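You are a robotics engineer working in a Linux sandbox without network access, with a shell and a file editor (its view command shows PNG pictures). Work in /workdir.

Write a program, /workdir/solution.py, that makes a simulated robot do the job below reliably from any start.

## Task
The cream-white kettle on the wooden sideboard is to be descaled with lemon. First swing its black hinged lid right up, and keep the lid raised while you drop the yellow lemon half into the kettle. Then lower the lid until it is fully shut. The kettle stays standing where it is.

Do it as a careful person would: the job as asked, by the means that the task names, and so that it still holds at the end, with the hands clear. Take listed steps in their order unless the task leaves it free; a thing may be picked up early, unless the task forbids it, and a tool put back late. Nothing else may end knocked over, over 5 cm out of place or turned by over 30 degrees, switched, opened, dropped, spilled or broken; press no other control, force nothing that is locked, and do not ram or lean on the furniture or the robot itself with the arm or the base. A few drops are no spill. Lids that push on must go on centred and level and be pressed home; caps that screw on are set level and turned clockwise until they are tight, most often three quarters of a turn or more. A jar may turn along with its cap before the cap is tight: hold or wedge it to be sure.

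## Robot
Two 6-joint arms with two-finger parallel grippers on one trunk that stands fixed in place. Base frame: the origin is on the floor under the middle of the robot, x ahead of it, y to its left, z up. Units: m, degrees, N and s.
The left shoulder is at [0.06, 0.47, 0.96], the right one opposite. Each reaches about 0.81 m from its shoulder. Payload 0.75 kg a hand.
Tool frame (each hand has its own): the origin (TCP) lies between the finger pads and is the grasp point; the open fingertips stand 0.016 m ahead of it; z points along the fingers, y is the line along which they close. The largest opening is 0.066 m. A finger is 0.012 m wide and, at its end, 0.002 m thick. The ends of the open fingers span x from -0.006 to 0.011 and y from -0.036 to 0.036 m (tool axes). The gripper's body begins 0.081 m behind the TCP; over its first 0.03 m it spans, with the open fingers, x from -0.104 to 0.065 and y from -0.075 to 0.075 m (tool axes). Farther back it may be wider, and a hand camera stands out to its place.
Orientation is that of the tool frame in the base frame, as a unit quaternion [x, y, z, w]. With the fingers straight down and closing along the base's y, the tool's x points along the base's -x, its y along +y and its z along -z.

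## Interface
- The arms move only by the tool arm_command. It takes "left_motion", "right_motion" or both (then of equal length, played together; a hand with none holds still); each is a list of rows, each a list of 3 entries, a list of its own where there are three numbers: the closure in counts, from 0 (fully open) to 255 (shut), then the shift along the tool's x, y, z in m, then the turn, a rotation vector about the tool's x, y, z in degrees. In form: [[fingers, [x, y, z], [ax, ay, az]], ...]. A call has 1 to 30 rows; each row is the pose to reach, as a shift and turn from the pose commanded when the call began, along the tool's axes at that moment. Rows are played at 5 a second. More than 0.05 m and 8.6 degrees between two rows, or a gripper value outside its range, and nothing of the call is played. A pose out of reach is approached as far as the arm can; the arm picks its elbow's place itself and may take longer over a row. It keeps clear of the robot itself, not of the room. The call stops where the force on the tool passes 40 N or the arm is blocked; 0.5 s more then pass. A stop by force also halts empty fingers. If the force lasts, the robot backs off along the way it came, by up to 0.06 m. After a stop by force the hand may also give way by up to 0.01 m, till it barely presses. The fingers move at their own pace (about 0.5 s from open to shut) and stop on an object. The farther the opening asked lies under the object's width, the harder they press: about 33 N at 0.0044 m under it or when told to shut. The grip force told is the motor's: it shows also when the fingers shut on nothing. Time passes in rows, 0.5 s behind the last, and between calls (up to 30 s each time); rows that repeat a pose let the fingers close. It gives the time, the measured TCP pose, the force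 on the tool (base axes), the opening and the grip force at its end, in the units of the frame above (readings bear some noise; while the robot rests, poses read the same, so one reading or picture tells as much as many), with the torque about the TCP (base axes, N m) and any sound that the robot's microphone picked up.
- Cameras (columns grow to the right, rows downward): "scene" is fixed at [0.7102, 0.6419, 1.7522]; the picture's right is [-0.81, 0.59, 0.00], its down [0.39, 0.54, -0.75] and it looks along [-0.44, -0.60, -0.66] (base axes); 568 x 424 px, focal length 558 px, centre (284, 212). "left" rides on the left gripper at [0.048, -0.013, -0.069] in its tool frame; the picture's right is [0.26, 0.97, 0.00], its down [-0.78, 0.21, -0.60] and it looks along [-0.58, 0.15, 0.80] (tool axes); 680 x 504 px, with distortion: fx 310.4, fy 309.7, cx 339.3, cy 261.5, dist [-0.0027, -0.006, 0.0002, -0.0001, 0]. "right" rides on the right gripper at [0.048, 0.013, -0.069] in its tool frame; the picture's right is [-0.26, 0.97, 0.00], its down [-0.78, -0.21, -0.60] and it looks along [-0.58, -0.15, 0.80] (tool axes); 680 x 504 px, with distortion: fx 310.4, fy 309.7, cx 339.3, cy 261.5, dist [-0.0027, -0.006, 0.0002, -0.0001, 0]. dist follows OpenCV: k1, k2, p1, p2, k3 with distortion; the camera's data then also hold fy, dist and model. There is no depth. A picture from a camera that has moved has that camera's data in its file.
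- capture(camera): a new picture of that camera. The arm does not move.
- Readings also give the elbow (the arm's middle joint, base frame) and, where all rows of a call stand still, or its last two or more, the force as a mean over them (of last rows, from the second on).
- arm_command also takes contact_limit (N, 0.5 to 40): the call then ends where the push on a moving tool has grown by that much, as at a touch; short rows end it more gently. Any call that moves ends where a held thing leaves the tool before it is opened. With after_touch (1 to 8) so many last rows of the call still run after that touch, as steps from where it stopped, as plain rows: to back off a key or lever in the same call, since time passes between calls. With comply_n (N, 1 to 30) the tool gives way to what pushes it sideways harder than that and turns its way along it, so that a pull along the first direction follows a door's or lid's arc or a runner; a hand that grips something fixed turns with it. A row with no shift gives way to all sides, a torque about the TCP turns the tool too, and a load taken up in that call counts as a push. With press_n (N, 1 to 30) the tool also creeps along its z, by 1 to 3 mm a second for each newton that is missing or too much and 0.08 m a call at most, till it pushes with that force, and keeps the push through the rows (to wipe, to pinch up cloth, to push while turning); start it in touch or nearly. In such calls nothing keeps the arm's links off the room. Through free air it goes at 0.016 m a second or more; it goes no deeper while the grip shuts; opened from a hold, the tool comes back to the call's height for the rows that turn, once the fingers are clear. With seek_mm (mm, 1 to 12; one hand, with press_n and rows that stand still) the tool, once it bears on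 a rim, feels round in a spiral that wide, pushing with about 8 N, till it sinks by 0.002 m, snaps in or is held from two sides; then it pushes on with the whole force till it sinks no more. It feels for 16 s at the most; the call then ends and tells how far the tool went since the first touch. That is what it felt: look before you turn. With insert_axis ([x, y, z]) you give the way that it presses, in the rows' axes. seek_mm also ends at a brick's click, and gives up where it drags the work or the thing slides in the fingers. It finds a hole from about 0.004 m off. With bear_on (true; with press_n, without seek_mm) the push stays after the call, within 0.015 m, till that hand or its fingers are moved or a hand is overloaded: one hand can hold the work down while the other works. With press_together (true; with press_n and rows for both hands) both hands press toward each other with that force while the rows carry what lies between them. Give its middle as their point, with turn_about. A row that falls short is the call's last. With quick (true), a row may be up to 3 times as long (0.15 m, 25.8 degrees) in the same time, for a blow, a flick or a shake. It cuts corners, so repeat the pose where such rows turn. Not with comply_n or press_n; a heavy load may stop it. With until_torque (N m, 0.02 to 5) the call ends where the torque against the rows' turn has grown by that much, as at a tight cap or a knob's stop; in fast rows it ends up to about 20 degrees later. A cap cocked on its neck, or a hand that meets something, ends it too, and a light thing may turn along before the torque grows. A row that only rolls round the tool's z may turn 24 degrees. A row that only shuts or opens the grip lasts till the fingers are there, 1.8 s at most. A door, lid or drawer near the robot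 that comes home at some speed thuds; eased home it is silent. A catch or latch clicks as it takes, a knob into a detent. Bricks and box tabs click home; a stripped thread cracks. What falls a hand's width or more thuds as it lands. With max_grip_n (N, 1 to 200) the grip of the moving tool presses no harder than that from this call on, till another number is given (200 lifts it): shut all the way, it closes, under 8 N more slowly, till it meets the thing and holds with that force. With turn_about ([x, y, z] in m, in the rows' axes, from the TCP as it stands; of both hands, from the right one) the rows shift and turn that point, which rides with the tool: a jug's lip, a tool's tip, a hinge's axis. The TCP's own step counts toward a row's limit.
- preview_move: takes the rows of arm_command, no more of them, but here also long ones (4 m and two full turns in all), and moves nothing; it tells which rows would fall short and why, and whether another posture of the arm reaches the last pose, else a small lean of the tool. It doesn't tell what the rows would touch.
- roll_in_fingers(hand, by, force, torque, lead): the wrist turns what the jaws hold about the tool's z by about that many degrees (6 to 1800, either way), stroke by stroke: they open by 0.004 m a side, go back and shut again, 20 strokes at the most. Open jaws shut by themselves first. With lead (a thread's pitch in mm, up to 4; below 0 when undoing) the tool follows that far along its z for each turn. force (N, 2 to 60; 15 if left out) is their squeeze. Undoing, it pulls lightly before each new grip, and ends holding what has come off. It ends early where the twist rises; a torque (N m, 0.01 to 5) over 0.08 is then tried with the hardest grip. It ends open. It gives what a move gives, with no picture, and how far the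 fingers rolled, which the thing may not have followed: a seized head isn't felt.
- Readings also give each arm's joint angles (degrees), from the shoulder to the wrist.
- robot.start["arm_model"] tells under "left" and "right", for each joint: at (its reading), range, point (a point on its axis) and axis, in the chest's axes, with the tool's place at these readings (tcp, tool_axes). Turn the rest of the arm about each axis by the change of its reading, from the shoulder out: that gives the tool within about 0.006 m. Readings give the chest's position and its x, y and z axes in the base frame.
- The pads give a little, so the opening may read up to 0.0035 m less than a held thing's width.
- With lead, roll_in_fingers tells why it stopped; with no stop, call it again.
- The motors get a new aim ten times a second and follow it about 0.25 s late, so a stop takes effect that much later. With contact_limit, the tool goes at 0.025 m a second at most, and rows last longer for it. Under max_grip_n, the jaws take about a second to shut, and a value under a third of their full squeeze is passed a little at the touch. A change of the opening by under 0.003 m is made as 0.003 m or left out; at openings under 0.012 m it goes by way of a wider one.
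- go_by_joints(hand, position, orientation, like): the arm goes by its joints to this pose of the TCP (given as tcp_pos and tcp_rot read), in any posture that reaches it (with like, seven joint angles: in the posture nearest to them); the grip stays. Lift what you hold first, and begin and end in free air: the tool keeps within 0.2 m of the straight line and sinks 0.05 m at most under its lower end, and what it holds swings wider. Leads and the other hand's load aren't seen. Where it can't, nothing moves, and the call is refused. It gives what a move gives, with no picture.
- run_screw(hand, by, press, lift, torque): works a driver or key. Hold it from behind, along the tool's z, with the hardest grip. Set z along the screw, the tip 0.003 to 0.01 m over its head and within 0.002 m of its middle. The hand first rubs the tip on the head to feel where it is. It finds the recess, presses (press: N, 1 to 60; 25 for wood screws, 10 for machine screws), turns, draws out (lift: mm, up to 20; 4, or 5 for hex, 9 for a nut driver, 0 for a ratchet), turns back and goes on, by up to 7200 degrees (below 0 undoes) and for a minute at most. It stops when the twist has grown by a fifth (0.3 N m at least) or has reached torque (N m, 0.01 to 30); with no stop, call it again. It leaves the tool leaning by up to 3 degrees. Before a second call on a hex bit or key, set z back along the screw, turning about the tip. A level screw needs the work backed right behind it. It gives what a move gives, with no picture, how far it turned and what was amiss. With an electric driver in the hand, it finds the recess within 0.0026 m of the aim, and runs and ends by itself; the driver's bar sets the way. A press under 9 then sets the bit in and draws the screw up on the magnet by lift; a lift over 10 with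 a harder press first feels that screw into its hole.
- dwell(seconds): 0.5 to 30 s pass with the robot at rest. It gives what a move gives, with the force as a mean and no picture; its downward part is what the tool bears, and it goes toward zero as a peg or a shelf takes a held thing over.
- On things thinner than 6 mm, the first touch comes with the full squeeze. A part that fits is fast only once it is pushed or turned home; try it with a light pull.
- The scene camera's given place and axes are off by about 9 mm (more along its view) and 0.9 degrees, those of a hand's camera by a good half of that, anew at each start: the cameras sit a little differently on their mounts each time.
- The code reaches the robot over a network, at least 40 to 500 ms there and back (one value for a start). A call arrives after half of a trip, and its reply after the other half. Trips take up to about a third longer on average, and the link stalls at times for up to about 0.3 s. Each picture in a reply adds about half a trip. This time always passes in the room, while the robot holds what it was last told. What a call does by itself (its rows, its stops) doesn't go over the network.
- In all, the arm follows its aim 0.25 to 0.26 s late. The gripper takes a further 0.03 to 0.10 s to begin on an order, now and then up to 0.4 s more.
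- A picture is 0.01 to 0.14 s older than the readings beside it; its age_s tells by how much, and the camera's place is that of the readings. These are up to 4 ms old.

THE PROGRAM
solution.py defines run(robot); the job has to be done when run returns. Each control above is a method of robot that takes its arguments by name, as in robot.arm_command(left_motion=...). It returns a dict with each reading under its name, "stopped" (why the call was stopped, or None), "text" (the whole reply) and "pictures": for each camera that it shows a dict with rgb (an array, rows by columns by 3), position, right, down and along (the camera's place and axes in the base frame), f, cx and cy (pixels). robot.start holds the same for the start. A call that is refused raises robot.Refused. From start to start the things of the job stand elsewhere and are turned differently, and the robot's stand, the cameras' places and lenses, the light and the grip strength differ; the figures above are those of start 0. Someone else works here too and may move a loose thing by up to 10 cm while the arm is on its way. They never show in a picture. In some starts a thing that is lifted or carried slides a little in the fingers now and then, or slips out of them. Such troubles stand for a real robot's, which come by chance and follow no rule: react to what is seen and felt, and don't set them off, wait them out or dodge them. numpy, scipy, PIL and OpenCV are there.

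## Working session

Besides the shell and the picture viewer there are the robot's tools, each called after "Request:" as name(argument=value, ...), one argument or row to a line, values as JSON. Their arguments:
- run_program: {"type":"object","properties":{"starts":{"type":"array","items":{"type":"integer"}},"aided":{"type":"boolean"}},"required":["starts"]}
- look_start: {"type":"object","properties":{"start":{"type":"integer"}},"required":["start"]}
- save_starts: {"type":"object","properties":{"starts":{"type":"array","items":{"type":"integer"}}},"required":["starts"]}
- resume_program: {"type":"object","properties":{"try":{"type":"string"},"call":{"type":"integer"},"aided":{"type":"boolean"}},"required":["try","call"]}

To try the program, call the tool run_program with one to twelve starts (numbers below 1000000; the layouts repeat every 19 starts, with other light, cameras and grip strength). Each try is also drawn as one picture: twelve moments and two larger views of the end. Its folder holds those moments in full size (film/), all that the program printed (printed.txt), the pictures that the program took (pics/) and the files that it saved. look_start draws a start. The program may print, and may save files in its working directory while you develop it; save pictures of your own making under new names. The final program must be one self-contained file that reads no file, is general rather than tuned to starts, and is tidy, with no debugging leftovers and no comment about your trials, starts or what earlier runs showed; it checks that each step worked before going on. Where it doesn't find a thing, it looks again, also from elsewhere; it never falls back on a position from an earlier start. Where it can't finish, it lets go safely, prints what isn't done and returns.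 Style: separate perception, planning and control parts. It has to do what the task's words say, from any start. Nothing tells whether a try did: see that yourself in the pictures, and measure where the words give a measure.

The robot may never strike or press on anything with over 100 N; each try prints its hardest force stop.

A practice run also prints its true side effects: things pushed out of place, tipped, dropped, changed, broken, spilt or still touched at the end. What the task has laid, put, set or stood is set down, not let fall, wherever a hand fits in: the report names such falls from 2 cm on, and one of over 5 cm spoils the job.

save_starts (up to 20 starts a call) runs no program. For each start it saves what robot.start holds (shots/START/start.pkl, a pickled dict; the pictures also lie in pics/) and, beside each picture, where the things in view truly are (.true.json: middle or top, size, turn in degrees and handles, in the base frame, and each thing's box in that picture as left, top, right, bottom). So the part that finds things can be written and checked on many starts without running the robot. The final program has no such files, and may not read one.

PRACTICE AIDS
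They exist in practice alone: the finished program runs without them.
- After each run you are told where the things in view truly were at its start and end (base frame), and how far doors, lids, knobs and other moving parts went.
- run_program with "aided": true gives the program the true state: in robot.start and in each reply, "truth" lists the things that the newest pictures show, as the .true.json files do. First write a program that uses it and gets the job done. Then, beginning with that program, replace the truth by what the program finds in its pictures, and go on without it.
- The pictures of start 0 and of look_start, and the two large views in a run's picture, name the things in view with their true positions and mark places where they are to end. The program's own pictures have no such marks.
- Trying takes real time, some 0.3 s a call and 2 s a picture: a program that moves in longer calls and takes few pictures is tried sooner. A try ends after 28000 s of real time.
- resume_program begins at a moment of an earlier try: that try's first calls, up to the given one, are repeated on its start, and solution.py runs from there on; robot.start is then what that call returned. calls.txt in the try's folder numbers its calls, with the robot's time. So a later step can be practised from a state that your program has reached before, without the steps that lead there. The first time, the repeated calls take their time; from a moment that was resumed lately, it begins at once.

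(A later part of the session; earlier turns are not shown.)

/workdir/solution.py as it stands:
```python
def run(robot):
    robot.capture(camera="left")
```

View /tmp/m.png

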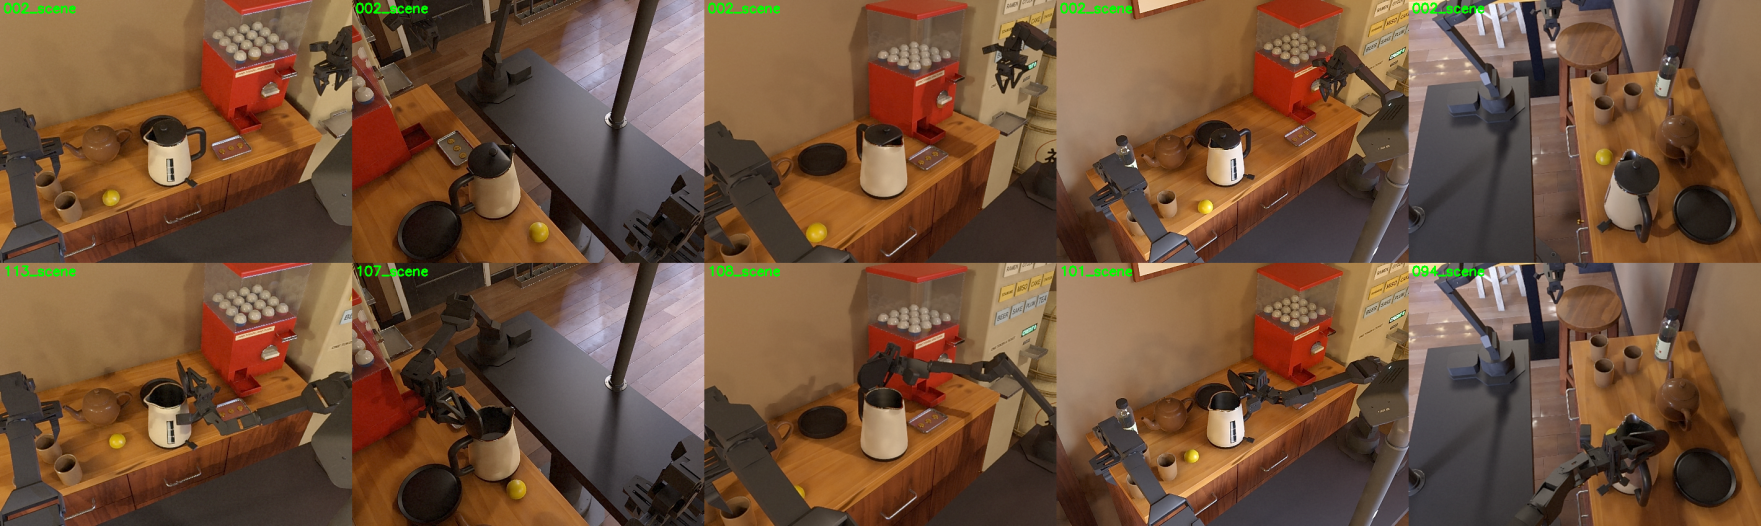

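Request:
resume_program(
  try="runs/041_start2002",
  call=89,
)

```text
start 2002: the program ran to its end; ended at 207 s after 1 calls; force stops 0; side effects: kettle lid is still touched; picture: runs/043_start2002/film.png
truly, at the start (base frame, m): kettle lid middle [0.433, 0.064, 1.099], turned to -0.0 degrees (shut 0.0, open 82.0); lemon half middle [0.427, 0.239, 0.915], turned 103.0 degrees; kettle middle [0.461, 0.063, 0.998], turned 0.0 degrees; tea cup middle [0.4, 0.443, 0.944], turned 5.0 degrees; capsule knob middle [0.51, -0.46, 1.02], turned to -0.0 degrees (shut 0.0, open 360.0); tea cup middle [0.4, 0.563, 0.944], turned 0.0 degrees; toy capsule middle [0.563, -0.451, 1.182], turned -1.0 degrees; toy capsule middle [0.562, -0.514, 1.182], turned 2.0 degrees; toy capsule middle [0.562, -0.39, 1.182], turned 0.0 degrees; toy capsule middle [0.562, -0.327, 1.182], turned 7.0 degrees; tea cup middle [0.51, 0.493, 0.944], turned 0.0 degrees; beer ticket key middle [0.436, -0.755, 1.17], slid to -0.0 (shut 0.0, open 0.004); toy capsule middle [0.62, -0.45, 1.182], turned -3.0 degrees; toy capsule middle [0.621, -0.513, 1.182], turned 3.0 degrees; toy capsule middle [0.62, -0.39, 1.182], turned -4.0 degrees; edamame ticket key middle [0.436, -0.755, 1.27], slid to -0.0 (shut 0.0, open 0.004)
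truly, at the end (base frame, m): kettle lid middle [0.485, 0.062, 1.156], turned to 82.0 degrees (shut 0.0, open 82.0); lemon half middle [0.461, 0.037, 0.933], turned 45.0 degrees; kettle middle [0.463, 0.062, 0.998], turned -2.0 degrees; kettle base middle [0.64, 0.041, 0.911], turned -90.0 degrees; teapot lid middle [0.62, 0.29, 1.029], turned -90.0 degrees; brass token middle [0.38, -0.18, 0.905], turned -92.0 degrees; teapot middle [0.62, 0.294, 0.959], turned -90.0 degrees; brass token middle [0.38, -0.22, 0.905], turned 73.0 degrees; token tray middle [0.38, -0.22, 0.906], turned 0.0 degrees; toy capsule middle [0.562, -0.327, 1.182], turned 7.0 degrees; toy capsule middle [0.622, -0.326, 1.182], turned -1.0 degrees; brass token middle [0.38, -0.26, 0.905], turned -160.0 degrees; toy capsule middle [0.679, -0.326, 1.182], turned -5.0 degrees; tea cup middle [0.4, 0.443, 0.944], turned 5.0 degrees; toy capsule middle [0.738, -0.327, 1.182], turned 4.0 degrees; toy capsule middle [0.562, -0.39, 1.182], turned 0.0 degrees
truly, parts that move: kettle lid turns from 0 (shut) to 82 (open) degrees: -0 at the start, -0 to 82 on the way, 82 at the end; capsule knob turns from 0 (shut) to 360 (open) degrees: -0 at the start, -0 to -0 on the way, -0 at the end; beer ticket key slides from 0 (shut) to 4 (open) mm: -0 at the start, -0 to -0 on the way, -0 at the end; edamame ticket key slides from 0 (shut) to 4 (open) mm: -0 at the start, -0 to -0 on the way, -0 at the end; candle drawer slides from 0 (shut) to 320 (open) mm: 0 at the start, 0 to 0 on the way, 0 at the end; guest stick drawer slides from 0 (shut) to 320 (open) mm: 0 at the start, 0 to 0 on the way, 0 at the end
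```

Request:
resume_program(
  try="runs/042_start2011",
  call=104,
)

```text
start 2011: the program ran to its end; ended at 239 s after 1 calls; force stops 0; side effects: kettle lid is still touched; picture: runs/044_start2011/film.png
truly, at the start (base frame, m): kettle lid middle [0.444, -0.002, 1.099], turned to -0.0 degrees (shut 0.0, open 82.0); lemon half middle [0.416, 0.28, 0.915], turned -178.0 degrees; kettle middle [0.472, -0.003, 0.998], turned -1.0 degrees; tea cup middle [0.45, 0.475, 0.944], turned 5.0 degrees; capsule knob middle [0.56, -0.46, 1.02], turned to -0.0 degrees (shut 0.0, open 360.0); tea cup middle [0.45, 0.595, 0.944], turned 0.0 degrees; toy capsule middle [0.613, -0.451, 1.182], turned -1.0 degrees; toy capsule middle [0.612, -0.514, 1.182], turned 2.0 degrees; toy capsule middle [0.612, -0.39, 1.182], turned 0.0 degrees; beer ticket key middle [0.486, -0.755, 1.17], slid to -0.0 (shut 0.0, open 0.004); toy capsule middle [0.612, -0.327, 1.182], turned 7.0 degrees; tea cup middle [0.56, 0.525, 0.944], turned 0.0 degrees; brass token middle [0.43, -0.26, 0.905], turned -160.0 degrees; edamame ticket key middle [0.486, -0.755, 1.27], slid to -0.0 (shut 0.0, open 0.004); toy capsule middle [0.67, -0.45, 1.182], turned -3.0 degrees; toy capsule middle [0.671, -0.513, 1.182], turned 3.0 degrees
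truly, at the end (base frame, m): kettle lid middle [0.495, -0.008, 1.156], turned to 82.0 degrees (shut 0.0, open 82.0); lemon half middle [0.471, 0.028, 0.932], turned -125.0 degrees; kettle middle [0.473, -0.007, 0.998], turned -4.0 degrees; brass token middle [0.43, -0.18, 0.905], turned -92.0 degrees; brass token middle [0.43, -0.22, 0.905], turned 73.0 degrees; token tray middle [0.43, -0.22, 0.906], turned 0.0 degrees; toy capsule middle [0.612, -0.327, 1.182], turned 7.0 degrees; kettle base middle [0.69, 0.073, 0.911], turned -90.0 degrees; brass token middle [0.43, -0.26, 0.905], turned -160.0 degrees; toy capsule middle [0.672, -0.326, 1.182], turned -1.0 degrees; toy capsule middle [0.729, -0.326, 1.182], turned -5.0 degrees; toy capsule middle [0.612, -0.39, 1.182], turned 0.0 degrees; teapot lid middle [0.67, 0.321, 1.029], turned -90.0 degrees; toy capsule middle [0.67, -0.39, 1.182], turned -4.0 degrees; toy capsule middle [0.788, -0.327, 1.182], turned 4.0 degrees; guest stick drawer middle [0.489, 0.025, 0.708], slid to 0.0 (shut 0.0, open 0.32)
truly, parts that move: kettle lid turns from 0 (shut) to 82 (open) degrees: -0 at the start, -0 to 82 on the way, 82 at the end; capsule knob turns from 0 (shut) to 360 (open) degrees: -0 at the start, -0 to -0 on the way, -0 at the end; beer ticket key slides from 0 (shut) to 4 (open) mm: -0 at the start, -0 to -0 on the way, -0 at the end; edamame ticket key slides from 0 (shut) to 4 (open) mm: -0 at the start, -0 to -0 on the way, -0 at the end; candle drawer slides from 0 (shut) to 320 (open) mm: 0 at the start, 0 to 0 on the way, 0 at the end; kettle switch turns from 0 (shut) to 14 (open) degrees: -0 at the start, -0 to -0 on the way, 0 at the end; guest stick drawer slides from 0 (shut) to 320 (open) mm: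 0 at the start, 0 to 0 on the way, 0 at the end
```

Request:
resume_program(
  try="runs/042_start2014",
  call=88,
)

```text
start 2014: the program ran to its end; ended at 174 s after 1 calls; force stops 0; side effects: kettle lid is still touched; picture: runs/045_start2014/film.png
truly, at the start (base frame, m): kettle lid middle [0.483, -0.011, 1.099], turned to -0.0 degrees (shut 0.0, open 82.0); lemon half middle [0.433, 0.156, 0.915], turned -135.0 degrees; kettle middle [0.511, -0.012, 0.998], turned 0.0 degrees; tea cup middle [0.45, 0.488, 0.944], turned 0.0 degrees; tea cup middle [0.45, 0.368, 0.944], turned 5.0 degrees; capsule knob middle [0.56, -0.46, 1.02], turned to -0.0 degrees (shut 0.0, open 360.0); toy capsule middle [0.613, -0.451, 1.182], turned -1.0 degrees; toy capsule middle [0.612, -0.514, 1.182], turned 2.0 degrees; toy capsule middle [0.612, -0.39, 1.182], turned 0.0 degrees; toy capsule middle [0.612, -0.327, 1.182], turned 7.0 degrees; tea cup middle [0.56, 0.418, 0.944], turned 0.0 degrees; brass token middle [0.43, -0.26, 0.905], turned -160.0 degrees; toy capsule middle [0.67, -0.45, 1.182], turned -3.0 degrees; brass token middle [0.43, -0.22, 0.905], turned 73.0 degrees; token tray middle [0.43, -0.22, 0.906], turned 0.0 degrees; toy capsule middle [0.67, -0.39, 1.182], turned -4.0 degrees
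truly, at the end (base frame, m): kettle lid middle [0.534, -0.02, 1.156], turned to 81.8 degrees (shut 0.0, open 82.0); lemon half middle [0.441, -0.014, 0.931], turned -100.0 degrees; kettle middle [0.512, -0.019, 0.998], turned -4.0 degrees; kettle switch middle [0.53, -0.117, 0.922], turned to 0.0 degrees (shut 0.0, open 14.0); brass token middle [0.43, -0.18, 0.905], turned -92.0 degrees; kettle base middle [0.69, -0.034, 0.911], turned -90.0 degrees; toy capsule middle [0.612, -0.327, 1.182], turned 7.0 degrees; token tray middle [0.43, -0.22, 0.906], turned 0.0 degrees; teapot lid middle [0.67, 0.215, 1.029], turned -90.0 degrees; toy capsule middle [0.672, -0.326, 1.182], turned -1.0 degrees; brass token middle [0.43, -0.26, 0.905], turned -160.0 degrees; toy capsule middle [0.729, -0.326, 1.182], turned -5.0 degrees; teapot middle [0.67, 0.219, 0.959], turned -90.0 degrees; toy capsule middle [0.612, -0.39, 1.182], turned 0.0 degrees; toy capsule middle [0.788, -0.327, 1.182], turned 4.0 degrees; toy capsule middle [0.67, -0.39, 1.182], turned -4.0 degrees
truly, parts that move: kettle lid turns from 0 (shut) to 82 (open) degrees: -0 at the start, -0 to 81.8 on the way, 81.8 at the end; capsule knob turns from 0 (shut) to 360 (open) degrees: -0 at the start, -0 to -0 on the way, -0 at the end; candle drawer slides from 0 (shut) to 320 (open) mm: 0 at the start, 0 to 0 on the way, 0 at the end; kettle switch turns from 0 (shut) to 14 (open) degrees: -0 at the start, -0 to -0 on the way, 0 at the end; guest stick drawer slides from 0 (shut) to 320 (open) mm: 0 at the start, 0 to 0 on the way, 0 at the end
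```

Request:
resume_program(
  try="runs/042_start2018",
  call=91,
)

```text
start 2018: the program ran to its end; ended at 183 s after 1 calls; force stops 0; side effects: kettle lid is still touched; picture: runs/046_start2018/film.png
truly, at the start (base frame, m): kettle lid middle [0.433, -0.036, 1.099], turned to -0.0 degrees (shut 0.0, open 82.0); lemon half middle [0.343, 0.139, 0.915], turned -123.0 degrees; kettle middle [0.461, -0.037, 0.998], turned 0.0 degrees; tea cup middle [0.4, 0.463, 0.944], turned 0.0 degrees; capsule knob middle [0.51, -0.46, 1.02], turned to -0.0 degrees (shut 0.0, open 360.0); toy capsule middle [0.563, -0.451, 1.182], turned -1.0 degrees; toy capsule middle [0.562, -0.514, 1.182], turned 2.0 degrees; toy capsule middle [0.562, -0.39, 1.182], turned 0.0 degrees; tea cup middle [0.4, 0.343, 0.944], turned 5.0 degrees; toy capsule middle [0.562, -0.327, 1.182], turned 7.0 degrees; tea cup middle [0.51, 0.393, 0.944], turned 0.0 degrees; beer ticket key middle [0.436, -0.755, 1.17], slid to -0.0 (shut 0.0, open 0.004); toy capsule middle [0.62, -0.45, 1.182], turned -3.0 degrees; toy capsule middle [0.621, -0.513, 1.182], turned 3.0 degrees; toy capsule middle [0.62, -0.39, 1.182], turned -4.0 degrees; brass token middle [0.38, -0.26, 0.905], turned -160.0 degrees
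truly, at the end (base frame, m): kettle lid middle [0.482, -0.038, 1.156], turned to 81.6 degrees (shut 0.0, open 82.0); lemon half middle [0.414, -0.002, 0.931], turned 138.0 degrees; kettle middle [0.461, -0.038, 0.998], turned 0.0 degrees; toy capsule middle [0.562, -0.327, 1.182], turned 7.0 degrees; token tray middle [0.38, -0.22, 0.906], turned 0.0 degrees; toy capsule middle [0.622, -0.326, 1.182], turned -1.0 degrees; kettle base middle [0.64, -0.059, 0.911], turned -90.0 degrees; teapot lid middle [0.62, 0.19, 1.029], turned -90.0 degrees; toy capsule middle [0.679, -0.326, 1.182], turned -5.0 degrees; toy capsule middle [0.562, -0.39, 1.182], turned 0.0 degrees; teapot middle [0.62, 0.194, 0.959], turned -90.0 degrees; toy capsule middle [0.62, -0.39, 1.182], turned -4.0 degrees; toy capsule middle [0.738, -0.327, 1.182], turned 4.0 degrees; toy capsule middle [0.679, -0.389, 1.182], turned -4.0 degrees; toy capsule middle [0.563, -0.451, 1.182], turned -1.0 degrees; toy capsule middle [0.737, -0.39, 1.182], turned -5.0 degrees
truly, parts that move: kettle lid turns from 0 (shut) to 82 (open) degrees: -0 at the start, -0 to 81.8 on the way, 81.6 at the end; capsule knob turns from 0 (shut) to 360 (open) degrees: -0 at the start, -0 to -0 on the way, -0 at the end; beer ticket key slides from 0 (shut) to 4 (open) mm: -0 at the start, -0 to -0 on the way, -0 at the end; candle drawer slides from 0 (shut) to 320 (open) mm: 0 at the start, 0 to 0 on the way, 0 at the end; guest stick drawer slides from 0 (shut) to 320 (open) mm: 0 at the start, 0 to 0 on the way, 0 at the end
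```

```bash
cd /workdir && cp final_solution_v18.py solution.py && cmp solution.py runs/042_start2018/solution.py && cmp solution.py runs/041_start2000/solution.py && python3 -c "import solution; print('imports, run:', callable(solution.run))" && wc -l solution.py && grep -nE "open\(|pickle|truth|note\(|import os|trial" solution.py
```

```text
imports, run: True
1571 solution.py
```

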